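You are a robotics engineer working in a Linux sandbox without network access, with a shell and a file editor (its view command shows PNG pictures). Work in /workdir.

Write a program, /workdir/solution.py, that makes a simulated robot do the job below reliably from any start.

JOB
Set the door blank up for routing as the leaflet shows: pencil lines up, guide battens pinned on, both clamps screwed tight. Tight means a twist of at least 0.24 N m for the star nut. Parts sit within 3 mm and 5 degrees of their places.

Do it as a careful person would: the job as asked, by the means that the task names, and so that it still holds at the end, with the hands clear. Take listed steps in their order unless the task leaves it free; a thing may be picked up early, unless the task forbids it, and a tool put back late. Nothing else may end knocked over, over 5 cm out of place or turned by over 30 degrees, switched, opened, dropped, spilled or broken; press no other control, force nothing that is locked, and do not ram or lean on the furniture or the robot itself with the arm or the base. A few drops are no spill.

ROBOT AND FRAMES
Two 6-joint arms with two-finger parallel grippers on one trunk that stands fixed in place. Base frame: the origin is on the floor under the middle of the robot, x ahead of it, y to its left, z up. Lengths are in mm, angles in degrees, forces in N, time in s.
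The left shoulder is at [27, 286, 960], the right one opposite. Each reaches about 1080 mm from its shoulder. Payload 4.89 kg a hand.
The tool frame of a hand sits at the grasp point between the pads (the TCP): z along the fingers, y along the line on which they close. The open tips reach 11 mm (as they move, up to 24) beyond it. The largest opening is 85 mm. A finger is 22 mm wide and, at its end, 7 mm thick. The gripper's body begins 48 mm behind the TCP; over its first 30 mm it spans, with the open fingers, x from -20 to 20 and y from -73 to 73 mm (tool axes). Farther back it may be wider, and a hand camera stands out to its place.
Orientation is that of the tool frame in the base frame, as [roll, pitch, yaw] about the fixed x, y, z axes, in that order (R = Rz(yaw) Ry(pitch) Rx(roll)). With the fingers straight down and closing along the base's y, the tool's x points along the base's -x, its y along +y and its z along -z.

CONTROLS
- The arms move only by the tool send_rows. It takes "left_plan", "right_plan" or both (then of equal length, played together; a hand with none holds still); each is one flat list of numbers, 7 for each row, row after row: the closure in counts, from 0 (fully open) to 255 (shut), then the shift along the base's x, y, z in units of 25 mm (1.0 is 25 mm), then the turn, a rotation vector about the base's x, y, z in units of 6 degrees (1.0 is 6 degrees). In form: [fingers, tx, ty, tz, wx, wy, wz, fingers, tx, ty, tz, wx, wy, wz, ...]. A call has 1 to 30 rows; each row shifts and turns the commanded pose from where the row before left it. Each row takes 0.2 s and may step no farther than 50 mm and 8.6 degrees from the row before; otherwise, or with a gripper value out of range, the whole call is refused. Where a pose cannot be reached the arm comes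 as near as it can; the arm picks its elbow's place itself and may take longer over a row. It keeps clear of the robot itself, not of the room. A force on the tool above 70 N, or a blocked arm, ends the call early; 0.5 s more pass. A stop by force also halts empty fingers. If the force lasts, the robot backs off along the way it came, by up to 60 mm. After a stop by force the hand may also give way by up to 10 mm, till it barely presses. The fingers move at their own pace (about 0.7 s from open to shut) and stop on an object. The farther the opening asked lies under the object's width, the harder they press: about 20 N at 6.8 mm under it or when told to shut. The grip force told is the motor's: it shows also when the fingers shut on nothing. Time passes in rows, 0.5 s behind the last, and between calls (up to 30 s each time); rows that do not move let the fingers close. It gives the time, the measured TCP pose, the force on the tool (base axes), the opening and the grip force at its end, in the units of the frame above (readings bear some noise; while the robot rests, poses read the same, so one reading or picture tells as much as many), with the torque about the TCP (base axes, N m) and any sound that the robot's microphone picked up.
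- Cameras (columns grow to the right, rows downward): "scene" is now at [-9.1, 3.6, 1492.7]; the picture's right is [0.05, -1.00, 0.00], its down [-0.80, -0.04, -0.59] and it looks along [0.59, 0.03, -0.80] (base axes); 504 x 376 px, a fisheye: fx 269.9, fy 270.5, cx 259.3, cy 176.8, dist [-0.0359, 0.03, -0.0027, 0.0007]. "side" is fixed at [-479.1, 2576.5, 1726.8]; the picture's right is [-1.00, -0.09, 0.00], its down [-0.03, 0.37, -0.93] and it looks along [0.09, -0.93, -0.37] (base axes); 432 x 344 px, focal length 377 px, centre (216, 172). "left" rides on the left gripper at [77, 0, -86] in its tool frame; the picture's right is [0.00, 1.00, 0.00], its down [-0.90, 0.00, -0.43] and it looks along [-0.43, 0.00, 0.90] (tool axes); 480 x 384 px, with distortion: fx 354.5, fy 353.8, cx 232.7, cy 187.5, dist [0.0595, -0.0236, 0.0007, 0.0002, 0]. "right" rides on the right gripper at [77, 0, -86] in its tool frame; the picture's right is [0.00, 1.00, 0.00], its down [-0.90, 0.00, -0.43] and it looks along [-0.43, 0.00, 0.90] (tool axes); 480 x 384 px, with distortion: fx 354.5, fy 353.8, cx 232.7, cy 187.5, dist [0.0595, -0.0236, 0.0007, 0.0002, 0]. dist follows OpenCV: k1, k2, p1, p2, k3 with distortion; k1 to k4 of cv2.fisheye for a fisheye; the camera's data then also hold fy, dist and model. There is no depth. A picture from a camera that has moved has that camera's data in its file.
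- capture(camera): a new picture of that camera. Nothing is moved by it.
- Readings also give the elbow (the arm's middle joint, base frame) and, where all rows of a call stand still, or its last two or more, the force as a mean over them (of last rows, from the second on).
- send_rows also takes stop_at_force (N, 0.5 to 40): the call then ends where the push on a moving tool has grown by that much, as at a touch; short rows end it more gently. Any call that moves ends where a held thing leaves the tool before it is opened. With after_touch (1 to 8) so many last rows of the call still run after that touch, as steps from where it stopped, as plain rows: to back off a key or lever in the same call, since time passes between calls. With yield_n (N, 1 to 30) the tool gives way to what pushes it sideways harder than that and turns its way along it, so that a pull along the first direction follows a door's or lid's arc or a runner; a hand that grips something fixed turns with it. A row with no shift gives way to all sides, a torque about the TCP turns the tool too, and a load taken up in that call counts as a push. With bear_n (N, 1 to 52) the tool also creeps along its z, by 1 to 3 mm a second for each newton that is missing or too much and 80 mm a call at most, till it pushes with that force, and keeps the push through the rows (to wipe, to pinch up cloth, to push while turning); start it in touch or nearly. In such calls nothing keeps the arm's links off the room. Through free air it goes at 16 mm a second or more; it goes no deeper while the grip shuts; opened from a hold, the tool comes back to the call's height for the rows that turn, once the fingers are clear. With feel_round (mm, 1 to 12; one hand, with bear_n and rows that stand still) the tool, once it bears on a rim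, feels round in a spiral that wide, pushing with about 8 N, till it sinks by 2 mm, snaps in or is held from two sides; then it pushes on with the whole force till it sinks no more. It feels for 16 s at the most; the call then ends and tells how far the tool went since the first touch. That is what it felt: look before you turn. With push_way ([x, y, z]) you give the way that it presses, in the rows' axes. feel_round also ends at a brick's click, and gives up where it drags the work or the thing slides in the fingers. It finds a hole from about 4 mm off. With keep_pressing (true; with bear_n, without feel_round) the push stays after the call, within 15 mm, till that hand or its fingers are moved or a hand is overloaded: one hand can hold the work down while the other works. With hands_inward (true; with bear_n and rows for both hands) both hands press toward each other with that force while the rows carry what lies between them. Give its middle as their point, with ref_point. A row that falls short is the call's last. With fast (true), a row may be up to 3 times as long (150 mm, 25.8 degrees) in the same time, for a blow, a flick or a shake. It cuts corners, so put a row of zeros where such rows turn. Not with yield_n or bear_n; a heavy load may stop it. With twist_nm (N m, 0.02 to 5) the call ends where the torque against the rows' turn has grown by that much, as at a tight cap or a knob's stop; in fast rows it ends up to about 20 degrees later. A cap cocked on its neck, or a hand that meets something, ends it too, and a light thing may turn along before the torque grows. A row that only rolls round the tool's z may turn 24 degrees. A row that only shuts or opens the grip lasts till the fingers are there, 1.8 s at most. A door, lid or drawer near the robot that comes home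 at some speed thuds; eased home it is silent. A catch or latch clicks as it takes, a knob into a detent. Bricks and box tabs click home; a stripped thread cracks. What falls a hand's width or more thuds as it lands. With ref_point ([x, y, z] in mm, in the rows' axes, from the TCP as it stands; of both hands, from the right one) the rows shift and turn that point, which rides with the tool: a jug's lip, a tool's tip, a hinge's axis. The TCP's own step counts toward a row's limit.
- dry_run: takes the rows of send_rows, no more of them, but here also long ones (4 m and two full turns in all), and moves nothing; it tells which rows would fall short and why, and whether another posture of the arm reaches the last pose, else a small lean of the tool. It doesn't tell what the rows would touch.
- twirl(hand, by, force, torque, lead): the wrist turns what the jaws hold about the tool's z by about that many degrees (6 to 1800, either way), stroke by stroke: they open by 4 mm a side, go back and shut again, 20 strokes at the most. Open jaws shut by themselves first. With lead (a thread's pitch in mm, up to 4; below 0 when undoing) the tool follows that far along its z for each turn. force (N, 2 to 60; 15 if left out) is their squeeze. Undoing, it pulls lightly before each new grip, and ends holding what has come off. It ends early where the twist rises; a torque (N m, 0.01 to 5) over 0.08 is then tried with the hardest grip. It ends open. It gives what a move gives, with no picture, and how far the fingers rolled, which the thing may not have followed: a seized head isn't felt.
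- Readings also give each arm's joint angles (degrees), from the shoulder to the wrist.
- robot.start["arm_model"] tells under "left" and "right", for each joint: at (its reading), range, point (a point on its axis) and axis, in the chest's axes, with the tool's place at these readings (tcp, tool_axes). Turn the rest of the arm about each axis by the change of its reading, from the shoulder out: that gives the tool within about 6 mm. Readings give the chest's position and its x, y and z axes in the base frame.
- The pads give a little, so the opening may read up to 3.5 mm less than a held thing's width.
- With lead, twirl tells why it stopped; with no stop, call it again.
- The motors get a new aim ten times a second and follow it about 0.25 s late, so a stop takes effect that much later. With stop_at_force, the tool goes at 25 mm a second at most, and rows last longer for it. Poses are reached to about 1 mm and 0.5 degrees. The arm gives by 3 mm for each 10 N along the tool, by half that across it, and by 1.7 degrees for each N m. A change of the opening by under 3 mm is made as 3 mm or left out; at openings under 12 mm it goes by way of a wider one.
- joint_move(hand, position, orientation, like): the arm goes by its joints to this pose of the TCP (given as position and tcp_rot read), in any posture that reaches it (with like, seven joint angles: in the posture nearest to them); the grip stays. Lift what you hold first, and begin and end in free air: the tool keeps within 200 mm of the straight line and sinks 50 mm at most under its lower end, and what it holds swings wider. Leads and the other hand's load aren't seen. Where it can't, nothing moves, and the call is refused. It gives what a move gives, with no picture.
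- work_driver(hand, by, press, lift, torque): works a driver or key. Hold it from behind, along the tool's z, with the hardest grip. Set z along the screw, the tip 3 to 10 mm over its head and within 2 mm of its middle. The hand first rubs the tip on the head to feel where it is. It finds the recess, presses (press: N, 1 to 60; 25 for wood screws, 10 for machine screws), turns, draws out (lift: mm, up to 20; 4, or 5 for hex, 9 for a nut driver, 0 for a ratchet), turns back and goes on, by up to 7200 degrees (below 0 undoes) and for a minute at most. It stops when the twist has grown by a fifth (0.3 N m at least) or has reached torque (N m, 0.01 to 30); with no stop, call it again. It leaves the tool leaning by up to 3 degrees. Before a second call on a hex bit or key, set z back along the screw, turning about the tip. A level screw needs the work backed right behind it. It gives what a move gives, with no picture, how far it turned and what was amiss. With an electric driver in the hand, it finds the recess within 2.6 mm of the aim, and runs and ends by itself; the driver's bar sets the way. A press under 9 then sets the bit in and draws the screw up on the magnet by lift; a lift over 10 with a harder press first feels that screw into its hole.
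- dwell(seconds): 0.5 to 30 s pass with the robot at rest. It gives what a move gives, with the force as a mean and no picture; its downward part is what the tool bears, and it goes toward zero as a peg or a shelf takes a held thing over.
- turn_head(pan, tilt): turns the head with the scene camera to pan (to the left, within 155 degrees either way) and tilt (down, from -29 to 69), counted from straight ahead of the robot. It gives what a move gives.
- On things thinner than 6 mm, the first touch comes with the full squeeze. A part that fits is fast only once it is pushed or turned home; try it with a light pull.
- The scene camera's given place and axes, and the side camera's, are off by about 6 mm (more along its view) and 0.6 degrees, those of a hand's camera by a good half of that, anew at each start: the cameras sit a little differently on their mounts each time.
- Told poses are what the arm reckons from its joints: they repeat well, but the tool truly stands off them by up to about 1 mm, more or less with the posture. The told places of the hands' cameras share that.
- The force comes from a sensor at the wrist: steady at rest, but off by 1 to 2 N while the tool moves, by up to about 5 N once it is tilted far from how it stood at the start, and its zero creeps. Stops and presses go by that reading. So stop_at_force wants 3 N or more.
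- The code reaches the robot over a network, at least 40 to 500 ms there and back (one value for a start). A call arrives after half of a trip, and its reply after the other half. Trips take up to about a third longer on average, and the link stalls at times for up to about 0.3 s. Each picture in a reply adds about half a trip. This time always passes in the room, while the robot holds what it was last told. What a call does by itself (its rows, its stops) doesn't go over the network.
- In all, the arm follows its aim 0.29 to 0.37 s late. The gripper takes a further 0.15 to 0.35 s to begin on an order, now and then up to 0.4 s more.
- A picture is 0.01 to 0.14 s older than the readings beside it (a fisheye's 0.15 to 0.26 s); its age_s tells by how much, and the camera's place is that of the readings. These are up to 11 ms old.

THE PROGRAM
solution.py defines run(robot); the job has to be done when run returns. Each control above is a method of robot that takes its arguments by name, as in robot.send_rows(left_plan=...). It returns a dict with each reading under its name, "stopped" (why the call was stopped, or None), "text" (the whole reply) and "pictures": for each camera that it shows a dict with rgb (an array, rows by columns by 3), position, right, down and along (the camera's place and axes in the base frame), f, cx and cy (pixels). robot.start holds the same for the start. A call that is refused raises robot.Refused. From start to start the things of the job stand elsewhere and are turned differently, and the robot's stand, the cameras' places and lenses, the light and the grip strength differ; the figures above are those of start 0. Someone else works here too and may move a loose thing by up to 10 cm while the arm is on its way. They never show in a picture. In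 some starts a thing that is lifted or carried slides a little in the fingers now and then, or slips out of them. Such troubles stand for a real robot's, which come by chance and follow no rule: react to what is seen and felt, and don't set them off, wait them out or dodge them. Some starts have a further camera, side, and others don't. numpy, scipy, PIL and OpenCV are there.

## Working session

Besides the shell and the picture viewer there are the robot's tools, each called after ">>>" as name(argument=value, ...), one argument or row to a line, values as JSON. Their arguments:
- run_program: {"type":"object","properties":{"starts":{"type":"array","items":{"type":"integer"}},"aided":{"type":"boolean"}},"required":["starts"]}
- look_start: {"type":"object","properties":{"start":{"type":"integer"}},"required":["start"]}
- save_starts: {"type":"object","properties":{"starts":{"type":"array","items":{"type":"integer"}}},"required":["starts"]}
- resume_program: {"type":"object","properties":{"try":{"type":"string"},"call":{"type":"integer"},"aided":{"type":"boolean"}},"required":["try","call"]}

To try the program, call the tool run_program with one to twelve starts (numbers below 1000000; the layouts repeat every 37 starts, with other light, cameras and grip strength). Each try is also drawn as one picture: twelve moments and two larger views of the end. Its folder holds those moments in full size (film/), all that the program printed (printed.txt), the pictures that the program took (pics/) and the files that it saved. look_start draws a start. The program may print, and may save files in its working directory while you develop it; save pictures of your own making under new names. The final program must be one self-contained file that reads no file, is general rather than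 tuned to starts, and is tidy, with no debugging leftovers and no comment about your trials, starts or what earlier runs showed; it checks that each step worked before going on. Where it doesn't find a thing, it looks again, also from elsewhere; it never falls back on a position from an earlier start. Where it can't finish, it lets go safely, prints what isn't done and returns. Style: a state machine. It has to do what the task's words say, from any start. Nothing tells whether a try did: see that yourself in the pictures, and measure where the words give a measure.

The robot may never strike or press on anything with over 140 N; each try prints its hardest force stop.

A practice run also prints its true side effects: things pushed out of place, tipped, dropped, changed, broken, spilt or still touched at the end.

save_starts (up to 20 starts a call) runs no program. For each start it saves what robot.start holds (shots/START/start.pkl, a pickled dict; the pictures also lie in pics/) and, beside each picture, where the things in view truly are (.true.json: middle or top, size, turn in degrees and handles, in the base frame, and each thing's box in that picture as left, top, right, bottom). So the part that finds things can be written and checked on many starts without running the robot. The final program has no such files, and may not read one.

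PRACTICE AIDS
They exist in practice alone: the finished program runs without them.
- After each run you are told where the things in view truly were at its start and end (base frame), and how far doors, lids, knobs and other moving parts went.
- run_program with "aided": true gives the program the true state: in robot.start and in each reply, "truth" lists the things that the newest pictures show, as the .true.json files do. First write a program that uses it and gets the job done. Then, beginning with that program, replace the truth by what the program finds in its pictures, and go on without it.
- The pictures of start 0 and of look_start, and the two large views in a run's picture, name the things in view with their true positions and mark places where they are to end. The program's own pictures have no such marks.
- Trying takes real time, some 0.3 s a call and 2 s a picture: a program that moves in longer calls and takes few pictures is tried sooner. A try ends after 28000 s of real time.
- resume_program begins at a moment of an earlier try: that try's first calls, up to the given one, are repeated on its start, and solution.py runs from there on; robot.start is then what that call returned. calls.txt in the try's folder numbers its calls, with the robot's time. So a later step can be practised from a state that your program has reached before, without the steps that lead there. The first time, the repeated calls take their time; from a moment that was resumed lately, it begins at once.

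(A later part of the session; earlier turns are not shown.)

```bash
cd /workdir; ls; wc -l src/*; cat src/a_core.py src/b_arm.py
```

```text
__pycache__
build.sh
cal0.pkl
cam.py
dev.py
exp1.py
exp2.py
exp3.py
exp4.py
explib.py
jigs.pkl
mont.py
pics
runs
shots
show.py
solution.py
src
start0
t1.py
t10.py
t11.py
t12.py
t13.py
t14.py
t15.py
t16.py
t2.py
t3.py
t4.py
t5.py
t6.py
t7.py
t8.py
t9.py
tr.py
v
  173 src/a_core.py
   50 src/b_arm.py
  240 src/c_view.py
  139 src/d_parts.py
  128 src/e_bench.py
  246 src/f_find.py
  151 src/g_plan.py
  331 src/h_job.py
   53 src/x_exp.py
 1511 total
import itertools
from functools import cached_property, lru_cache

import cv2
import numpy as np
from scipy.spatial.transform import Rotation

# ---------------------------------------------------------------- geometry

HANDS = ("left", "right")
UP = np.array([0.0, 0.0, 1.0])


def turn(axis, degrees):
    """Rotation matrix about the x, y or z axis."""
    c, s = np.cos(np.radians(degrees)), np.sin(np.radians(degrees))
    i, j = {"x": (1, 2), "y": (2, 0), "z": (0, 1)}[axis]
    m = np.eye(3)
    m[i, i], m[i, j], m[j, i], m[j, j] = c, -s, s, c
    return m


def from_rotvec(degrees):
    return cv2.Rodrigues(np.radians(np.asarray(degrees, float)))[0]


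def to_rotvec(matrix):
    return Rotation.from_matrix(matrix).as_rotvec(degrees=True)


def wrap(degrees, period=360.0):
    return (degrees + period / 2) % period - period / 2


def norm(v):
    return np.linalg.norm(v, axis=-1)


def unit(v):
    return v / norm(v)[..., None]


def cross(a, b):
    return np.array([a[1] * b[2] - a[2] * b[1], a[2] * b[0] - a[0] * b[2], a[0] * b[1] - a[1] * b[0]])


class Pose:
    """A rigid transform: position p (mm) and rotation R."""

    def __init__(self, p=(0, 0, 0), R=None):
        self.p = np.array(p, float)
        self.R = np.eye(3) if R is None else np.array(R, float)

    def __mul__(self, other):
        return Pose(self.p + self.R @ other.p, self.R @ other.R)

    def __call__(self, points):
        return np.asarray(points, float) @ self.R.T + self.p

    def inv(self):
        return Pose(-self.R.T @ self.p, self.R.T)

    def local(self, points):
        return (np.asarray(points, float) - self.p) @ self.R

    def moved(self, shift):
        return Pose(self.p + shift, self.R)

    def raised(self, height):
        return self.moved(UP * height)

    def at_height(self, z):
        return self.raised(z - self.p[2])

    def nudged(self, change):
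        """Shifted (mm) and turned (degrees) in its own axes."""
        return self * Pose(change[:3], from_rotvec(change[3:6]))

    @property
    def yaw(self):
        return float(np.degrees(np.arctan2(self.R[1, 0], self.R[0, 0])))

    @property
    def lean(self):
        return float(np.degrees(np.arccos(np.clip(self.R[2, 2], -1, 1))))

    def __repr__(self):
        return "(%.1f, %.1f, %.1f; yaw %.2f, lean %.2f)" % (*self.p, self.yaw, self.lean)


def flat(x, y, z, yaw=0.0):
    return Pose((x, y, z), turn("z", yaw))


def box_skin(xs, ys, zs, spacing):
    """Points on the faces of a box."""
    axes = [np.linspace(a, b, max(2, int(np.ceil(abs(b - a) / spacing)) + 1)) for a, b in (xs, ys, zs)]
    points = np.stack(np.meshgrid(*axes, indexing="ij"), -1).reshape(-1, 3)
    return points[((points == points[0]) | (points == points[-1])).any(1)]


# ---------------------------------------------------------------- the robot's build

DOWN = np.diag([-1.0, 1.0, -1.0])
MOUNT = Pose((77, 0, -86.4), turn("y", -25.5) @ turn("z", 90))
SHOULDERS = {"left": np.array([60.0, 420.0, 960.0]), "right": np.array([60.0, -420.0, 960.0])}
ROLL_LIMIT = 170.0
LINK_RADIUS = 70.0


def hand_pose(point, yaw=0.0, tilt=0.0, skew=0.0):
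    """Fingers down, turned by yaw, leaning away from the camera by tilt and along the closing line by skew."""
    return Pose(point, turn("z", yaw) @ turn("y", -tilt) @ turn("x", skew) @ DOWN)


def stance(tool):
    """Yaw, tilt and skew of a tool pose."""
    return Rotation.from_matrix(tool.R @ DOWN).as_euler("ZYX", degrees=True) * [1, -1, 1]


def tip_reach(opening):
    """How far the fingertips stand beyond the TCP at an opening."""
    return np.sqrt(57.5 ** 2 - (opening / 2 - 5.7) ** 2) - 32.8


def posture(hand, tool):
    """Inverse kinematics: reach to spare (mm), wrist roll (degrees) and the places of the wrist's joints."""
    side = 1.0 if hand == "left" else -1.0
    base, z = SHOULDERS[hand], tool.R[:, 2]
    wrist = tool.p - 242.0 * z
    w = wrist - base
    heading = np.arctan2(w[1], w[0]) + side * np.arcsin(min(1.0, 134.0 / np.hypot(w[0], w[1])))
    inward = side * np.array([np.sin(heading), -np.cos(heading), 0.0])
    link = side * unit(cross(inward, z))
    knuckle = wrist - 100.0 * link
    fore = knuckle - 127.0 * inward
    roll = np.degrees(np.arctan2(link @ tool.R[:, 1], -link @ tool.R[:, 0]))
    return 817.0 - norm(fore - base), -roll, np.array([fore, knuckle, wrist])


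@lru_cache(maxsize=None)
def hand_skin(opening):
    """Points on the fingers and on the rest of the hand, in the tool's frame."""
    tip, y = tip_reach(opening), opening / 2
    finger = np.vstack([box_skin((-11, 11), (y, y + 7.5), (tip - 7, tip), 2.5),
                        box_skin((-11, 11), (y, y + 13.5), (tip - 38, tip - 6), 4.0)])
    links = np.vstack([box_skin((-15, 15), (y, y + 28), (tip - 50, tip - 39), 9.0),
                       box_skin((-17, 17), (y, min(y + 40, 75)), (tip - 70, tip - 50), 12.0),
                       box_skin((-19, 19), (0, 75), (-92, tip - 70), 14.0)])
    body = np.vstack([box_skin((-20, 20), (-25, 25), (-70, -48), 14.0), box_skin((-36, 36), (-36, 36), (-200, -100), 18.0),
                      box_skin((62, 100), (-13, 13), (-114, -82), 13.0), box_skin((-57, -35), (-16, 16), (-120, -80), 14.0)])
    return np.vstack([finger, finger * [1, -1, 1]]), np.vstack([links, links * [1, -1, 1], body])


def finger_pieces(opening):
    """Convex pieces that enclose the finger on the tool's +y side."""
    tip, y = tip_reach(opening), opening / 2
    profile = ((0, 11, 0, 7.5), (5, 11, 0, 8), (7, 11, 0, 13.5), (35, 11, 0, 14), (42, 15, 0, 30), (56, 19, -0.4 * y, 38),
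               (80, 20, -0.7 * y, 52))
    rims = [[(x, y + side, tip - up) for x in (-half, half) for side in (inner, outer)]
            for up, half, inner, outer in profile]
    return [np.array(a + b) for a, b in zip(rims, rims[1:])]


def sweep(hand, start, goal, step, turn_step=7.5):
    """Poses on the straight way from start to goal, easing in and out, turning the way that the wrist allows."""
    a, b = stance(start), stance(goal)
    change = b - a
    roll_change = posture(hand, goal)[1] - posture(hand, start)[1]
    change[0] = wrap(change[0] - roll_change) + roll_change
    rows = max(norm(goal.p - start.p) / step, np.abs(change).sum() / turn_step)
    weights = np.r_[0.5, np.ones(int(np.ceil(rows - 1))), 0.5] if rows > 0.5 else np.ones(1)
    return [hand_pose(start.p + t * (goal.p - start.p), *(a + t * change)) for t in np.cumsum(weights) / weights.sum()]


class Arm:
    """One arm with its latest readings; turns waypoints into rows."""

    def __init__(self, robot, hand):
        self.robot, self.hand = robot, hand
        self.reply = robot.start
        self.asked = self.opening
        self.mount = MOUNT

    @property
    def pose(self):
        angles = self.reply[self.hand + "_tcp_rot"]
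        return Pose(self.reply[self.hand + "_position"], Rotation.from_euler("xyz", angles, degrees=True).as_matrix())

    @property
    def opening(self):
        return self.reply[self.hand + "_gripper_width"]

    @property
    def force(self):
        return np.array(self.reply[self.hand + "_contact_force"], float)

    def send(self, poses, **options):
        """Play one row for each pose; tells whether all of them ran."""
        counts = float(np.clip((85.0 - self.asked) * 3.0, 0, 255))
        last = self.pose
        for first in range(0, len(poses), 30):
            plan = []
            for pose in poses[first:first + 30]:
                plan += [counts, *(pose.p - last.p) / 25.0, *to_rotvec(pose.R @ last.R.T) / 6.0]
                last = pose
            self.reply = self.robot.send_rows(**{self.hand + "_plan": [float(v) for v in plan]}, **options)
            if self.reply["stopped"]:
                return False
        return True

    def go(self, *waypoints, step=40.0, **options):
        poses = []
        for start, goal in zip((self.pose,) + waypoints, waypoints):
            poses += sweep(self.hand, start, goal, step)
        return self.send(poses + poses[-1:], **options)

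    def grip(self, opening):
        self.asked = opening
        self.send([self.pose] * 2)

    def look(self):
        return View(self.robot.capture(camera=self.hand)["pictures"][self.hand], self)
```

```bash
cd /workdir; cat src/c_view.py src/d_parts.py
```

```text
# ---------------------------------------------------------------- pictures and model fitting
class View:
    """A hand camera's picture, with the pose of the tool and the camera."""

    def __init__(self, picture, arm):
        self.rgb = picture["rgb"].astype(np.float32)
        self.height, self.width = self.rgb.shape[:2]
        self.K = np.array([[picture["f"], 0, picture["cx"]], [0, picture["fy"], picture["cy"]], [0, 0, 1.0]])
        self.dist = np.array(picture["dist"], float)
        self.tone = cv2.GaussianBlur(np.log(self.rgb + 20.0), (0, 0), 0.6)
        self.level = cv2.GaussianBlur(self.rgb, (0, 0), 0.6)
        u, _, vt = np.linalg.svd(np.array([picture["right"], picture["down"], picture["along"]], float).T)
        self.tool = Pose(arm.pose.p, u @ vt @ MOUNT.R.T)
        self.hand, self.opening = arm.hand, arm.opening
        self.remount(arm.mount)

    def remount(self, mount):
        self.camera = self.tool * mount
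        pieces = [self.tool(piece * [1, side, 1]) for side in (-1, 1) for piece in finger_pieces(self.opening)]
        self.hidden = self.silhouette(pieces, 3)

    def silhouette(self, hulls, grow):
        """The pixels that these convex solids cover, widened by so many."""
        mask = np.zeros((self.height, self.width), np.uint8)
        for hull in hulls:
            cv2.fillConvexPoly(mask, cv2.convexHull(self.project(hull).round().astype(np.int32)), 1)
        return cv2.dilate(mask, np.ones((2 * grow + 1,) * 2, np.uint8)) > 0

    @cached_property
    def colours(self):
        """Masks of the table and of the parts' colours, told from the table's own hue and brightness."""
        logs = np.log(cv2.GaussianBlur(self.rgb, (0, 0), 1.0) + 6.0)
        tones = np.dstack([logs[..., 0] - logs[..., 1], logs[..., 1] - logs[..., 2], logs[..., 1]])
        brown = (tones[..., 0] > tones[..., 1]) & (tones[..., 0] > 0.2) & ~self.hidden
        table = np.median(tones[brown], 0) if brown.mean() > 0.05 else (0.5, 0.3, np.median(tones[..., 2]) - 0.9)
        red, yellow, light = np.moveaxis(tones - table, 2, 0)
        wood = ((yellow - red > 0.2) & (yellow > -0.1) & (light > -0.1)) | ((light > 0.6) & (red + yellow > -1.05))
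        blue = red + yellow < -1.05
        dark = (red < -0.18) & (yellow < -0.08) & ~blue & (light < 0.45)
        return {"table": (np.abs(red) < 0.2) & (np.abs(yellow) < 0.2) & (light < 0.6),
                "wood": wood, "blue": blue, "dark": dark, "any": wood | blue | dark}

    def project(self, points, camera=None):
        q, k = (camera or self.camera).local(points), self.dist
        x, y = q[..., 0] / np.maximum(q[..., 2], 1.0), q[..., 1] / np.maximum(q[..., 2], 1.0)
        r2 = np.minimum(x * x + y * y, 1.2)
        gain = 1 + r2 * (k[0] + r2 * (k[1] + r2 * k[4]))
        a = x * gain + 2 * k[2] * x * y + k[3] * (r2 + 2 * np.minimum(x * x, 1.2))
        b = y * gain + 2 * k[3] * x * y + k[2] * (r2 + 2 * np.minimum(y * y, 1.2))
        return np.clip(np.stack([a * self.K[0, 0] + self.K[0, 2], b * self.K[1, 1] + self.K[1, 2]], -1), -3e3, 3e3)

    def on_level(self, pixels, z):
        """Where the rays through these pixels meet the height z."""
        pixels = np.asarray(pixels, float).reshape(-1, 1, 2)
        rays = np.c_[cv2.undistortPoints(pixels, self.K, self.dist).reshape(-1, 2), np.ones(len(pixels))] @ self.camera.R.T
        return self.camera.p + rays * ((z - self.camera.p[2]) / np.minimum(rays[:, 2], -1e-3))[:, None]

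    def inside(self, pixels, margin=2):
        u, v = pixels[..., 0], pixels[..., 1]
        return (u > margin) & (v > margin) & (u < self.width - 1 - margin) & (v < self.height - 1 - margin)

    def shows(self, pixels, margin=2):
        ok = self.inside(pixels, margin)
        at = np.where(ok[..., None], pixels, 0).round().astype(int)
        return ok & ~self.hidden[at[..., 1], at[..., 0]]


def sample(image, pixels):
    grid = np.asarray(pixels, np.float32).reshape(len(pixels), -1, 2)
    values = cv2.remap(image, grid[..., 0], grid[..., 1], cv2.INTER_LINEAR, borderMode=cv2.BORDER_REPLICATE)
    return values.reshape(pixels.shape[:-1] + image.shape[2:])


class Shape:
    """A model: solid boxes and upright rods, and the edges that pictures show of it."""

    def __init__(self):
        self.boxes, self.rods = [], []
        self.points, self.tangents = np.zeros((0, 3)), np.zeros((0, 3))

    def add_edge(self, points, tangents):
        self.points = np.vstack([self.points, points])
        self.tangents = np.vstack([self.tangents, np.broadcast_to(tangents, points.shape)])

    def line(self, a, b, spacing=3.0):
        a, b = np.array(a, float), np.array(b, float)
        count = max(3, int(norm(b - a) / spacing))
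        self.add_edge(a + np.linspace(0, 1, count + 2)[1:-1, None] * (b - a), unit(b - a))

    def outline(self, corners, z, spacing=3.0):
        for a, b in zip(corners, corners[1:] + corners[:1]):
            self.line((*a, z), (*b, z), spacing)

    def ring(self, x, y, z, radius, count=16):
        t = np.arange(count) * 2 * np.pi / count
        points = np.c_[x + radius * np.cos(t), y + radius * np.sin(t), np.full(count, z)]
        self.add_edge(points, unit(np.roll(points, -1, 0) - np.roll(points, 1, 0)))

    def prism(self, corners, height, spacing=3.0):
        self.outline(corners, height, spacing)
        self.outline(corners, 0, 2 * spacing)
        for corner in corners:
            self.line((*corner, 0), (*corner, height), spacing)

    def solid(self, xs, ys, zs):
        self.boxes.append(np.sort([xs, ys, zs], axis=1).astype(float).T)

    def rod(self, x, y, zs, radius, seen=(0, 0)):
        """An upright cylinder whose outline shows between the heights seen."""
        self.rods.append((np.array([x, y], float), zs, radius, seen))

    def edges(self, eye):
        """Edge points and tangents as seen from eye."""
        points, tangents = [self.points], [self.tangents]
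        for middle, _, radius, seen in self.rods:
            towards = eye[:2] - middle
            sine = radius / max(norm(towards), radius * 1.01)
            heights = np.arange(*seen, 1.0)
            for side in (-1, 1):
                rim = middle + radius * unit(sine * towards + side * np.sqrt(1 - sine ** 2) * towards[::-1] * [-1, 1])
                points.append(np.c_[np.tile(rim, (len(heights), 1)), heights])
                tangents.append(np.tile(UP, (len(heights), 1)))
        return np.vstack(points), np.vstack(tangents)

    def hulls(self):
        """The corners of each solid."""
        t = np.arange(12) * np.pi / 6
        return ([np.array(list(itertools.product(*box.T))) for box in self.boxes]
                + [np.array([(*(middle + radius * np.array([np.cos(a), np.sin(a)])), z) for a in t for z in zs])
                   for middle, zs, radius, _ in self.rods])

    def hides(self, pose, points, eye, grow=-0.15):
        """Which points the solids, grown by so much, hide from the eye."""
        points, eye = pose.local(points), pose.local(eye)
        ray = eye - points
        ray[np.abs(ray) < 1e-9] = 1e-9
        spans = []
        for low, high in self.boxes:
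            a, b = (low - grow - points) / ray, (high + grow - points) / ray
            spans.append((np.minimum(a, b).max(1), np.maximum(a, b).min(1)))
        for middle, zs, radius, _ in self.rods:
            offset, length = points[:, :2] - middle, (ray[:, :2] ** 2).sum(1)
            nearest = -(offset * ray[:, :2]).sum(1) / length
            half = np.sqrt(np.maximum(nearest ** 2 - ((offset ** 2).sum(1) - (radius + grow) ** 2) / length, 0))
            a, b = (zs[0] - grow - points[:, 2]) / ray[:, 2], (zs[1] + grow - points[:, 2]) / ray[:, 2]
            spans.append((np.maximum(nearest - half, np.minimum(a, b)), np.minimum(nearest + half, np.maximum(a, b))))
        return np.any([(near < far) & (far > 0) & (near < 1) for near, far in spans] + [np.zeros(len(ray), bool)], 0)


def rectangle(half_x, half_y):
    return [(-half_x, -half_y), (half_x, -half_y), (half_x, half_y), (-half_x, half_y)]


class Trace:
    """The visible edge points of a shape in a view, with the picture's contrast across each of them."""

    STEP = 0.5

    def __init__(self, view, shape, pose, others=(), reach=4.0, masked=True):
        eye = view.camera.p
        points, tangents = shape.edges(pose.local(eye))
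        placed = pose(points)
        pixels = view.project(placed)
        along = view.project(pose(points + tangents)) - pixels
        length = norm(along)
        scale = view.K[0, 0] / norm(placed - eye)
        keep = (view.shows if masked else view.inside)(pixels) & (length > 0.25 * scale) & ~shape.hides(pose, placed, eye)
        for other, where in others:
            keep[keep] = ~other.hides(where, placed[keep], eye)
        self.view, self.points, self.pixels = view, points[keep], pixels[keep]
        self.count, self.lengthwise = int(keep.sum()), np.abs(tangents[keep, 0]) > 0.9999
        along = along[keep] / length[keep, None]
        self.normals = along[:, ::-1] * [1, -1]
        self.offsets = np.arange(-reach - 1, reach + 1.01, self.STEP)
        if self.count == 0:
            self.contrast = self.slope = np.zeros((0, len(self.offsets)))
            return
        grid = self.pixels[:, None] + self.offsets[:, None] * self.normals[:, None]
        self.contrast, self.slope = (
            np.linalg.norm(np.gradient(sum(sample(image, grid + t * along[:, None]) for t in (-1.2, 0, 1.2)) / 3,
                                       self.STEP, axis=1), axis=2) * view.inside(grid, 0)
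            for image in (view.tone, view.level))

    def peaks(self, expected, width):
        """For each point the offset of the clearest edge near the expected one, and its weight."""
        c, s, rows = self.contrast, self.slope, np.arange(self.count)
        peak = (s[:, 1:-1] >= s[:, :-2]) & (s[:, 1:-1] > s[:, 2:])
        clear = c[:, 1:-1] / (c[:, 1:-1] + 0.12)
        merit = peak * clear * np.exp(-0.5 * ((self.offsets[1:-1] - expected[:, None]) / width) ** 2)
        best = merit.argmax(1) + 1
        a, b, d = s[rows, best - 1], s[rows, best], s[rows, best + 1]
        found = self.offsets[best] + self.STEP * np.clip(0.5 * (a - d) / np.minimum(a - 2 * b + d, -1e-6), -0.5, 0.5)
        return found, np.clip((c[rows, best] - 0.02) / 0.08, 0, 1) * (merit.max(1) > 0)

    def shift(self, pose, camera=None):
        """How far across the edges the points move in the picture when the shape stands at pose."""
        return ((self.view.project(pose(self.points), camera) - self.pixels) * self.normals).sum(1)


def settle_edges(traces, shifts, x, spread, widths):
    """Robust least squares on parameters x with prior spreads about zero; shifts(x) gives each trace's edge shifts."""
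    x, spread = x.copy(), np.asarray(spread, float)
    free = np.flatnonzero(spread > 0)
    base = np.concatenate(shifts(x))
    jacobian = np.stack([(np.concatenate(shifts(x + np.eye(len(x))[i] * 0.05)) - base) / 0.05 for i in free], 1)
    for width in widths:
        expected = shifts(x)
        found, weight = (np.concatenate(v) for v in zip(*[t.peaks(e, 1.5 * width) for t, e in zip(traces, expected)]))
        miss = found - np.concatenate(expected)
        for _ in range(2):
            w = weight / (1 + (miss / width) ** 2) ** 2 / 0.6 ** 2
            normal = jacobian.T @ (jacobian * w[:, None]) + np.diag(spread[free] ** -2.0)
            step = np.linalg.solve(normal, jacobian.T @ (w * miss) - x[free] / spread[free] ** 2)
            x[free] += step
            miss = miss - jacobian @ step
    return x, weight * (np.abs(miss) < 1.0)


def passes(reach):
    """Search widths (pixels) of the passes of a fit, from coarse to fine."""
    return [(r, (r / 2.2, r / 3, r / 4)) for r in (reach * 0.55 ** k for k in range(5)) if r > 4] + [(3, (1.4, 1, 0.7, 0.5))]


def fit_pose(shape, pose, views, spread, others=(), reach=6.0, pivot=None):
    """The pose near the given one at which the shape's edges match the views, and the share of them that do.

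    The spread tells how freely it may shift and turn, in its own axes or in those of a pivot. Edges along the
    shape's length and across it count alike, so that a long thing cannot match at a wrong place along itself."""
    pivot = pivot or pose
    x, attached = np.zeros(6), pivot.inv() * pose
    for width, widths in passes(reach):
        traces = [t for t in (Trace(view, shape, pivot.nudged(x) * attached, others, width) for view in views) if t.count]
        if sum(t.count for t in traces) < 15:
            return pose, 0.0
        x, matched = settle_edges(traces, lambda v: [t.shift(pivot.nudged(v) * attached) for t in traces], x, spread, widths)
    lengthwise = np.concatenate([t.lengthwise for t in traces])
    shares = [matched[group].mean() for group in (lengthwise, ~lengthwise) if group.sum() >= 8]
    return pivot.nudged(x) * attached, float(np.mean(shares))


# ---------------------------------------------------------------- the jig and its parts
# The jig's frame lies at the middle of its board's top, with the studs on its y axis.
# A part's frame lies at the middle of its underside, with x along its length; a pin's under its head.

BOARD = 15.0
SIGNS = (-1, 1)


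def jig_shape():
    shape = Shape()
    shape.solid((-103.8, 103.8), (-194.8, 194.8), (-BOARD, 0))
    shape.outline(rectangle(103.8, 194.8), 0, 5.0)
    for b in SIGNS:
        for a in SIGNS:
            stop = (85.8, 120.8), (63.1, 120.8), (63.1, 133.8), (98.8, 133.8), (98.8, 98.1), (85.8, 98.1)
            shape.prism([(a * x, b * y) for x, y in stop], 41.5, 2.0)
            shape.solid((a * 63.1, a * 98.8), (b * 120.8, b * 133.8), (0, 41.5))
            shape.solid((a * 85.8, a * 98.8), (b * 98.1, b * 133.8), (0, 41.5))
            shape.ring(a * 88.2, b * 180.1, 0, 3.5, 8)
            shape.rod(a * 57, b * 70, (0, 10), 4.0)
        shape.prism([(x, b * 175 + y) for x, y in rectangle(21.9, 10.8)], 45.8, 2.0)
        shape.solid((-21.9, 21.9), (b * 164.2, b * 185.8), (0, 45.8))
        shape.rod(0, b * 146, (0, 74), 3.95, seen=(48, 70))
        shape.ring(0, b * 146, 73.8, 3.15)
    return shape


def finger_shape(opening):
    """The sharp edges of the pads, in the tool's frame."""
    shape, tip = Shape(), tip_reach(opening) - 1.7
    for side in SIGNS:
        inner, outer = side * (opening / 2 - 0.5), side * (opening / 2 + 7.7)
        shape.line((9.64, inner, tip), (9.64, outer, tip), 0.8)
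        shape.line((-6.6, inner, tip), (6.6, inner, tip), 0.7)
        shape.line((-9.64, inner, tip - 4), (-9.64, inner, tip - 25), 1.0)
        shape.line((9.64, outer, tip), (9.64, outer, tip - 5), 0.8)
    return shape


def slab(length, width, height, holes=(), radius=0.0):
    shape = Shape()
    shape.solid((-length / 2, length / 2), (-width / 2, width / 2), (0, height))
    shape.prism(rectangle(length / 2, width / 2), height, 3.0 if length > 100 else 2.0)
    for x, y in holes:
        shape.ring(x, y, height, radius, 24)
    return shape


def door_shape():
    shape = slab(240, 170, 12, rectangle(108, 73), 3.1)
    for a in SIGNS:
        shape.ring(a * 28, 0, 12, 17.8, 60)
    return shape


def long_batten_shape():
    shape = Shape()
    shape.solid((-95.2, 95.2), (-12, 12), (0, 16))
    shape.solid((-120, 120), (-12, 12), (0, 8))
    shape.outline(rectangle(95.2, 12), 16)
    shape.outline(rectangle(120, 12), 0, 6.0)
    for a in SIGNS:
        shape.ring(a * 108, 0, 8, 3.6, 24)
        shape.outline([(a * 107.6 + x, y) for x, y in rectangle(12.4, 12)], 8, 2.0)
    return shape


def short_batten_shape():
    shape = Shape()
    shape.solid((-60.2, 60.2), (-12, 12), (0, 16))
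    shape.solid((-85, 85), (-12, 12), (8, 16))
    shape.outline(rectangle(85, 12), 16, 2.5)
    shape.outline(rectangle(60.2, 12), 0, 6.0)
    for a in SIGNS:
        shape.ring(a * 73, 0, 16, 3.6, 24)
    return shape


def nut_shape():
    shape = Shape()
    shape.rod(0, 0, (0, 19), 9.0)
    shape.rod(0, 0, (10, 19), 14.0)
    for a in np.arange(6) * np.pi / 3:
        shape.rod(13.5 * np.cos(a), 13.5 * np.sin(a), (10, 19), 4.2)
    shape.ring(0, 0, 19.15, 16.25 + 1.9 * np.cos(np.arange(72) * np.pi / 6), 72)
    shape.ring(0, 0, 18.8, 3.8, 24)
    return shape


def pin_shape():
    shape = Shape()
    shape.rod(0, 0, (0, 13), 7.0, seen=(0.5, 11.5))
    shape.rod(0, 0, (-22, 0), 3.0, seen=(-20.5, -1))
    shape.rod(0, 0, (-26, -22), 1.3)
    shape.ring(0, 0, 0, 7.0, 28)
    shape.ring(0, 0, 13.6, 5.3, 24)
    shape.ring(0, 0, -26, 1.3, 10)
    return shape


class Kind:
    """A kind of thing: its size as it lies, its model, its colour and, for the job's parts, where they belong."""

    def __init__(self, name, size, shape, colour, count=1, seats=(), period=180, lying=Pose()):
        self.name, self.size, self.shape, self.colour = name, np.array(size, float), shape, colour
        self.count, self.seats, self.period, self.lying = count, list(seats), period, lying
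        corners = np.vstack(shape.hulls())
        self.skin = box_skin(*zip(corners.min(0), corners.max(0)), 12.0)


JIG = Kind("jig", (207.6, 389.6, 0), jig_shape(), "wood")
STRIP = Kind("backing strip", (238, 56, 18), slab(238, 56, 18, [(-70, 0), (70, 0)], 4.75), "wood", 2,
             [flat(x, 0, 0, 90) for x in (57, -57)])
DOOR = Kind("door blank", (240, 170, 12), door_shape(), "wood", 1, [flat(0, 0, 18, 90)])
LONG = Kind("long batten", (240, 24, 16), long_batten_shape(), "wood", 2, [flat(x, 0, 30, 90) for x in (73, -73)])
SHORT = Kind("short batten", (170, 24, 16), short_batten_shape(), "wood", 2, [flat(0, y, 30) for y in (108, -108)])
PIN = Kind("guide pin", (40, 14, 14), pin_shape(), "blue", 4, [flat(x, y, 46) for x in (73, -73) for y in (-108, 108)],
           period=360, lying=Pose((0, 0, 7), turn("y", 90)))
BAR = Kind("clamp bar", (80, 24, 12), slab(80, 24, 12, [(0, 0)], 4.75), "blue", 2, [flat(0, y, 46, 90) for y in (146, -146)])
NUT = Kind("star nut", (34, 34, 20), nut_shape(), "dark", 2, [flat(0, y, 58) for y in (146, -146)], period=60)
BLOCK = Kind("pin block", (140, 40, 22), slab(140, 40, 22), "wood")
REST = Kind("door rest", (184, 110, 22), slab(184, 110, 22), "wood")
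ORDER = (STRIP, DOOR, LONG, SHORT, PIN, BAR, NUT)


class Thing:
    """A thing on the bench; seat is its place in the jig once it has been put there."""

    def __init__(self, kind, pose):
        self.kind, self.pose, self.seat = kind, pose, None

    @property
    def model(self):
        return self.kind.shape, self.pose

    def __repr__(self):
        return "%s at %s" % (self.kind.name, self.pose)
```

```bash
cd /workdir; cat src/e_bench.py src/f_find.py
```

```text
# ---------------------------------------------------------------- what is known of the bench

MAP_CORNER, MAP_SIZE = np.array([350.0, -850.0]), (1000, 1700)
MARGINS = (8, 4, 2, 1)


class Bench:
    """The table, the jig and the things on them, as far as they have been seen."""

    def __init__(self, table, wall):
        self.table, self.wall, self.front = table, wall, None
        self.jig = None
        self.things = []
        self.clutter = np.zeros(MAP_SIZE, np.float32)
        self.backdrop = np.zeros(MAP_SIZE, bool)

    def loose(self, kind=None):
        return [t for t in self.things if t.seat is None and kind in (None, t.kind)]

    def models(self, without=()):
        return [(JIG.shape, self.jig)] + [t.model for t in self.things if t not in without]

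    def on_table(self, point):
        """Whether the point lies over the table, and not behind the foot of the leaflet."""
        return point[0] > self.front - 15 and point[1] > self.wall and not self.backdrop[tuple(map_cells(point))]

    def top_near(self, point):
        """The height of the jig, or of what has been seated in it, under the point."""
        local = self.jig.local(point)
        tops = [t.pose.p[2] + t.kind.size[2] for t in self.things
                if t.seat is not None and (np.abs(t.pose.local(point)[:2]) < t.kind.size[:2] / 2).all()]
        return max(tops, default=self.jig.p[2] if (np.abs(local[:2]) < JIG.size[:2] / 2).all() else self.table)


def map_cells(points):
    return np.clip((points[..., :2] - MAP_CORNER).round().astype(int), 0, np.array(MAP_SIZE) - 1)


class Relief:
    """The bench as a map of heights in 1 mm cells, widened by each of the margins; tells what a hand would meet."""

    def __init__(self, bench, without=()):
        self.bench = bench
        heights = bench.clutter.copy()
        hulls = [pose(hull) for shape, pose in bench.models(without) for hull in shape.hulls()] if bench.jig else []
        for hull in sorted(hulls, key=lambda h: h[:, 2].max()):
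            cells = cv2.convexHull(((hull[:, :2] - MAP_CORNER)[:, ::-1] * 16).round().astype(np.int32))
            cv2.fillConvexPoly(heights, cells, float(hull[:, 2].max() - bench.table), shift=4)
        heights = np.maximum(heights, bench.clutter)
        self.layers = {}
        for margin in range(1, MARGINS[0] + 1):
            heights = cv2.dilate(heights, cv2.getStructuringElement(cv2.MORPH_CROSS if margin % 2 else cv2.MORPH_RECT, (3, 3)))
            if margin in MARGINS:
                self.layers[margin] = heights

    def gap(self, points, margin):
        """The least height of the points over whatever stands within the margin of them."""
        if points[:, 1].min() < self.bench.wall + margin + 4:
            return -np.inf
        cells = map_cells(points)
        return (points[:, 2] - self.layers[margin][cells[:, 0], cells[:, 1]]).min() - self.bench.table

    def reaches(self, hand, tool, spare=2.0):
        """Whether the arm gets there with its links clear of the wall and the bench."""
        reach, roll, joints = posture(hand, tool)
        if reach < spare or abs(roll) > ROLL_LIMIT or joints[:, 1].min() < self.bench.wall + LINK_RADIUS:
            return False
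        around = np.array([(0, 0, -1), (0.7, 0, -0.7), (-0.7, 0, -0.7), (0, 0.7, -0.7), (0, -0.7, -0.7)]) * (LINK_RADIUS - 12)
        return self.gap((joints[:, None] + around).reshape(-1, 3), 4) > 5

    def room(self, tool, opening):
        """The widest margin that the hand keeps from everything round it, or 0."""
        fingers, body = (tool(points) for points in hand_skin(round(opening)))
        for margin in MARGINS:
            if self.gap(fingers, margin) > 0.4 and self.gap(body, max(margin, 2)) > 3:
                return margin
        return 0

    def passable(self, hand, start, goal, skin):
        """Whether the hand and its load, given as points in the tool's frame, go freely from start to goal."""
        upright = norm(goal.p[:2] - start.p[:2]) < 0.5 and np.abs(goal.R - start.R).max() < 0.01
        return all(self.reaches(hand, tool, 0.0) and (upright or self.gap(tool(skin), 8) > 8)
                   for tool in sweep(hand, start, goal, 15.0))

    def route(self, hand, start, goal, opening, load=()):
        """Waypoints of a free way: straight, else over the things between, else round by the table's front."""
        skin = np.vstack([*hand_skin(round(opening)), *load])
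        if self.passable(hand, start, goal, skin):
            return [goal]
        for pull in (0, 60, 140):
            for height in (35, 60, 90, 125, 170, 230):
                via = []
                for end in (start, goal):
                    top = end.raised(max(0.0, self.bench.table + height - end(skin)[:, 2].min()))
                    near = drawn_in(hand, top.moved((-pull, 0, 0)))
                    rise = next((p for p in (top, end.raised((top.p[2] - end.p[2]) / 2)) if posture(hand, p)[0] > 0), end)
                    via.append([rise, near])
                way = [start] + via[0] + via[1][::-1] + [goal]
                way = [start] + [b for a, b in zip(way, way[1:]) if norm(b.p - a.p) > 0.01 or np.abs(b.R - a.R).max() > 1e-4]
                if all(self.passable(hand, a, b, skin) for a, b in zip(way, way[1:])):
                    return way[1:]
        return None


def drawn_in(hand, tool):
    """The pose, moved toward the shoulder as far as it takes to be within easy reach."""
    inward = unit((SHOULDERS[hand] - tool.p) * [1, 1, 0])
    for _ in range(20):
        if posture(hand, tool)[0] > 8:
            break
        tool = tool.moved(8 * inward)
    return tool


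def vantages(hand, relief, target, distance, yaw=0.0, yaws=(0, 25, -25, 50, -50, 90, -90)):
    """Tool poses that show the target clear of the fingers, the most upright and least turned first."""
    options = []
    for swing, tilt, skew in itertools.product(yaws, range(-20, 41, 10), (0, 12, -12, 24, -24, 36, -36)):
        tool = hand_pose((0, 0, 0), yaw + swing, tilt, skew)
        camera = tool * MOUNT
        sight = camera.R @ unit(np.array([0, -0.12, 1.0]))
        slant = np.degrees(np.arccos(-sight[2]))
        options.append((slant + abs(swing) / 6 + abs(skew) / 10, tool.moved(target - distance * sight - camera.p)))
    for _, tool in sorted(options, key=lambda option: option[0]):
        if relief.reaches(hand, tool, 8.0) and relief.gap(tool(np.vstack(hand_skin(85))), 8) > 15:
            yield tool


# ---------------------------------------------------------------- finding things

CELL = 2.0
ON_TABLE = (6, 6, 0.3, 0, 0, 5)
PIN_FREEDOM = (1.0, 4, 4, 12, 4, 0)


def hulls_of(models):
    return [pose(hull) for shape, pose in models for hull in shape.hulls()]


class Mosaic:
    """The views laid on a level plane in cells of 2 mm, leaving out what the fingers and known things cover."""

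    def __init__(self, views, z, known=(), grow=1):
        rim = np.vstack([v.on_level([(0, 0), (v.width, 0), (0, v.height), (v.width, v.height)], z) for v in views])
        self.corner = np.maximum(rim[:, :2].min(0), (480, -800)) // CELL * CELL
        far = np.maximum(np.minimum(rim[:, :2].max(0), (1250, 800)), self.corner + 20)
        x, y = np.meshgrid(*(np.arange(a, b, CELL) for a, b in zip(self.corner, far)), indexing="ij")
        points, hulls = np.dstack([x, y, np.full_like(x, z)]), hulls_of(known)
        self.views, self.pixels, self.weights = views, [], []
        for view in views:
            pixels = view.project(points)
            free = sample((~(view.hidden | view.silhouette(hulls, grow))).astype(np.float32), pixels) > 0.9
            self.pixels.append(pixels)
            self.weights.append((free & view.inside(pixels)) * unit(view.camera.p - points)[..., 2] ** 16)
        self.seen = sum(self.weights) > 0

    def layers(self, colour):
        return [sample(v.colours[colour].astype(np.float32), pixels) for v, pixels in zip(self.views, self.pixels)]

    def share(self, colour):
        """How much of each cell has this colour, with the most upright views counting most."""
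        total = sum(w * layer for w, layer in zip(self.weights, self.layers(colour)))
        return (total / np.maximum(sum(self.weights), 1e-30)).astype(np.float32)

    def place(self, cell):
        return self.corner + CELL * np.asarray(cell, float)


def rectangles(mosaic, kind, limit):
    """Places (x, y, yaw) where a patch of the kind's size and colour stands free, the best first."""
    both = np.dstack([mosaic.share(kind.colour), mosaic.seen.astype(np.float32)])
    if both[..., 0].sum() < 0.4 * kind.size[0] * kind.size[1] / CELL ** 2:
        return []
    length, width = (max(1, int(s / CELL) - 3) for s in kind.size[:2])
    ends, sides = (int(s / 2 / CELL) + 3 for s in kind.size[:2])
    side, found = int(np.hypot(*both.shape[:2])), []
    for yaw in np.arange(0, min(kind.period, 180), np.clip(500 / kind.size[0], 2, 15)):
        spin = turn("z", yaw)[:2, :2]
        shift = np.array(both.shape[:2]) / 2 - spin @ (side / 2, side / 2)
        turned = cv2.warpAffine(both, np.c_[spin[::-1, ::-1], shift[::-1]], (side, side), flags=cv2.WARP_INVERSE_MAP)
        filled, seen = cv2.split(cv2.blur(turned, (width, length)))
        across, along = cv2.blur(turned[..., 0], (width, 2)), cv2.blur(turned[..., 0], (2, length))
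        border = (np.maximum(np.roll(across, ends, 0), np.roll(across, -ends, 0))
                  + np.maximum(np.roll(along, sides, 1), np.roll(along, -sides, 1)))
        score = (filled / np.maximum(seen, 0.55) - 0.4 * border + 0.2 * (seen - 1)).astype(np.float32)
        for _ in range(limit):
            _, best, _, (column, row) = cv2.minMaxLoc(score)
            if best < 0.45:
                break
            found.append((best, *mosaic.place(spin @ (row, column) + shift), yaw))
            score[max(0, row - ends):row + ends, max(0, column - sides):column + sides] = 0
    kept = []
    for _, x, y, yaw in sorted(found, reverse=True):
        if not any((np.abs(flat(a, b, 0, c).local((x, y, 0))[:2]) < kind.size[:2] * 0.6).all() for a, b, c in kept):
            kept.append((x, y, yaw))
    return kept[:limit]


def nearest_views(views, point, count=3):
    """Those views that show the point best."""
    showing = [v for v in views if v.inside(v.project(point), -40)]
    return sorted(showing, key=lambda v: norm(v.project(point) - (v.width / 2, v.height * 0.4)))[:count]


def find_flat(kind, views, table, known):
    """Things of a kind that lie flat on the table (the door: on its rest), apart from the known models."""
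    level = table + (REST.size[2] if kind is DOOR else 0)
    things = []
    for x, y, yaw in rectangles(Mosaic(views, level + 0.7 * kind.size[2], known), kind, kind.count + 2):
        near = nearest_views(views, np.array([x, y, level]))
        fits = [fit_pose(kind.shape, flat(x, y, level, yaw + swing), near, ON_TABLE, known, 7.0)
                for swing in ((0, 15, 30, 45) if kind is NUT else (0,))]
        pose, support = max(fits, key=lambda fit: fit[1])
        if support > 0.55:
            things.append((support, Thing(kind, pose)))
    return [thing for _, thing in sorted(things, key=lambda item: -item[0])]


def lying_pin(pose):
    """The same pin with its y axis level and its x axis pointing down."""
    axis = pose.R[:, 2]
    return Pose(pose.p, turn("z", np.degrees(np.arctan2(axis[1], axis[0]))) @ turn("y", pose.lean))


def find_pins(views, bench):
    """Pins that lie on the table or on the jig: a small blue patch with a shank on one side."""
    pins, known = [], bench.models()
    levels = [bench.table] + [bench.jig.p[2] + z for z in (0, 18, 30, 46)]
    for view in views:
        blue = view.colours["blue"] & ~view.hidden & ~view.silhouette(hulls_of(m for m in known if m[0] in BLUE_SHAPES), 2)
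        _, _, stats, centres = cv2.connectedComponentsWithStats(blue.astype(np.uint8))
        for area, centre in zip(stats[1:, cv2.CC_STAT_AREA], centres[1:]):
            heads = [view.on_level(centre, level + 7)[0] for level in levels]
            scale = view.K[0, 0] / norm(heads[0] - view.camera.p)
            if (not 70 < area / scale ** 2 < 480 or not bench.on_table(heads[0])
                    or any(norm(view.project(pose((0, 0, 7))) - centre) < 9 * scale for pose, _ in pins)):
                continue
            heads = [h for h in heads if abs(h[2] - 7 - bench.top_near(h)) < 3 or h is heads[0]]
            best = max((fit for head in heads for fit in pin_fits(head, views, known)), key=lambda fit: fit[1], default=(0, 0))
            if best[1] > 0.55:
                pins.append(best)
    return [Thing(PIN, lying_pin(pose)) for pose, _ in sorted(pins, key=lambda fit: -fit[1])]


def pin_fits(head, views, known):
    """Fits of a pin with its head at this point, for the directions in which a shank stands out most."""
    near = [v for v in nearest_views(views, head) if v.shows(v.project(head))]
    poses = [flat(*head, yaw) * Pose((-7, 0, 0), PIN.lying.R) for yaw in range(0, 360, 8)]
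    lines = np.array([[(0, y, z) for z in range(-21, -2, 2)] for y in (-5.5, 0, 5.5)], float)
    contrast = np.zeros(len(poses))
    for view in near:
        pixels = view.project(np.array([pose(lines) for pose in poses]))
        left, middle, right = np.moveaxis(sample(view.tone, pixels), 1, 0)
        contrast += (np.minimum(norm(middle - left), norm(middle - right)).clip(0, 0.5) * view.shows(pixels).all(1)).mean(1)
    peaks = [i for i in np.argsort(-contrast) if contrast[i] >= max(contrast[i - 1], contrast[(i + 1) % len(poses)], 1e-6)]
    return [fit_pose(PIN.shape, poses[i], near, PIN_FREEDOM, known, 4.5) for i in peaks[:3]]


BLUE_SHAPES = (PIN.shape, BAR.shape)


def find_jig(views, table):
    """The jig's pose, from its board's size and its edges; None where no view shows it."""
    fits = [fit_pose(JIG.shape, flat(x, y, table + BOARD, wrap(yaw, 180)), views, (10, 10, 10, 0, 0, 3), reach=14.0)
            for x, y, yaw in rectangles(Mosaic(views, table + BOARD), JIG, 3)]
    pose, support = max(fits, key=lambda fit: fit[1], default=(None, 0))
    return pose if support > 0.25 else None


def calibrate(views, jig):
    """The camera's true mount on the hand and the jig's pose, from views of the jig and of the hand's own pads."""
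    spread = (2.5, 2.5, 2.5, 0.4, 0.4, 0.4, 6, 6, 6, 0, 0, 2)
    x = np.zeros(12)
    for width, widths in passes(10.0) + passes(3.0):
        for view in views:
            view.remount(MOUNT.nudged(x))
        on_jig = [t for t in (Trace(v, JIG.shape, jig.nudged(x[6:]), reach=width) for v in views) if t.count]
        on_pads = [Trace(v, finger_shape(v.opening), v.tool, reach=1.5 * width, masked=False) for v in views[-2:]]

        def shifts(values):
            mount, pose = MOUNT.nudged(values), jig.nudged(values[6:])
            return ([t.shift(pose, t.view.tool * mount) for t in on_jig]
                    + [t.shift(t.view.tool, t.view.tool * mount) for t in on_pads])

        x, matched = settle_edges(on_jig + on_pads, shifts, x, spread, widths)
    for view in views:
        view.remount(MOUNT.nudged(x))
    return MOUNT.nudged(x), jig.nudged(x[6:]), float(matched.mean())


def table_edge(views, table, axis):
    """The least x (axis 0) or y (axis 1) at which the views show table."""
    mosaic = Mosaic(views, table)
    counts = cv2.erode((mosaic.share("table") > 0.5).astype(np.uint8), np.ones((5, 5), np.uint8)).sum(1 - axis)
    wide = np.flatnonzero(counts * CELL > 80)
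    return mosaic.corner[axis] + CELL * (wide[0] - 2) if len(wide) else None


def map_clutter(views, bench):
    """Heights for whatever else stands on the table: small things count as low, a wide board as leaning back."""
    mosaic = Mosaic(views, bench.table, bench.models(), grow=4)
    bare = np.any([(layer < 0.5) & (w > 0) for layer, w in zip(mosaic.layers("any"), mosaic.weights)], 0)
    other = (mosaic.seen & ~bare).astype(np.uint8)
    first = np.maximum((np.array([bench.front + 8, bench.wall + 24]) - mosaic.corner) // CELL, 0).astype(int)
    other[:first[0]] = other[:, :first[1]] = 0
    other = cv2.morphologyEx(other, cv2.MORPH_OPEN, np.ones((5, 5), np.uint8))
    count, labels, stats, _ = cv2.connectedComponentsWithStats(other)
    heights = np.zeros(other.shape + (2,), np.float32)
    for label in range(1, count):
        patch = labels == label
        if stats[label, cv2.CC_STAT_WIDTH] * CELL > 250:
            heights[patch, 1] = 1
        else:
            heights[patch, 0] = 85 if patch.sum() * CELL ** 2 > 5000 else 25
    to_map = np.c_[np.eye(2) * CELL, (mosaic.corner - MAP_CORNER)[::-1]]
    heights, board = cv2.split(cv2.warpAffine(heights, to_map, MAP_SIZE[::-1], flags=cv2.INTER_NEAREST))
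    bench.backdrop = np.maximum.accumulate(board, 0) > 0
    bench.clutter = np.maximum(heights, np.minimum(2.4 * np.cumsum(bench.backdrop, 0), 280)).astype(np.float32)


def find_things(views, bench, kinds):
    """Adds to the bench's things those of these kinds that the views show besides the known ones."""
    for kind in kinds:
        missing = kind.count - sum(t.kind is kind for t in bench.things)
        if missing > 0 and kind is PIN:
            bench.things += find_pins(views, bench)[:missing]
        elif missing > 0:
            bench.things += find_flat(kind, views, bench.table, bench.models())[:missing]


FLAT_KINDS = (DOOR, STRIP, LONG, SHORT, BLOCK, BAR, NUT)


def colour_share(thing, views, others):
    """How much of the thing's top the views show, and how much of that has its colour."""
    length, width, height = thing.kind.size
    if thing.kind is PIN:
        points = thing.pose(box_skin((-2, 2), (-2, 2), (4, 10), 2.0))
    else:
        points = thing.pose(box_skin((5 - length / 2, length / 2 - 5), (7 - width / 2, width / 2 - 7), (height - 1,) * 2, 5.0))
    seen, coloured = np.zeros(len(points), bool), np.zeros(len(points), bool)
    for view in views:
        pixels = view.project(points)
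        shown = view.shows(pixels)
        for shape, pose in others:
            shown &= ~shape.hides(pose, points, view.camera.p)
        seen |= shown
        coloured |= shown & (sample(view.colours[thing.kind.colour].astype(np.float32), pixels) > 0.5)
    return seen.mean(), coloured.sum() / max(1, seen.sum())


def refit(thing, views, bench):
    """Brings a loose thing's pose up to date; tells whether it still lies about there."""
    others = bench.models([thing])
    pose, support = fit_pose(thing.kind.shape, thing.pose, views, PIN_FREEDOM if thing.kind is PIN else ON_TABLE, others, 7.0)
    trial = Thing(thing.kind, lying_pin(pose) if thing.kind is PIN else pose)
    if support < 0.5 or colour_share(trial, views, others)[1] < 0.6:
        return False
    thing.pose = trial.pose
    return True


def refresh(views, bench, wanted=None):
    """Follows the loose things in view; returns those that have gone from their places."""
    gone = []
    for thing in bench.loose():
        seen, coloured = colour_share(thing, views, bench.models([thing]))
        if (seen > 0.6 or thing is wanted) and not refit(thing, views, bench) and (coloured < 0.85 or thing is wanted):
            gone.append(thing)
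    bench.things = [t for t in bench.things if t not in gone]
    find_things(views, bench, FLAT_KINDS + (PIN,))
    return gone
```

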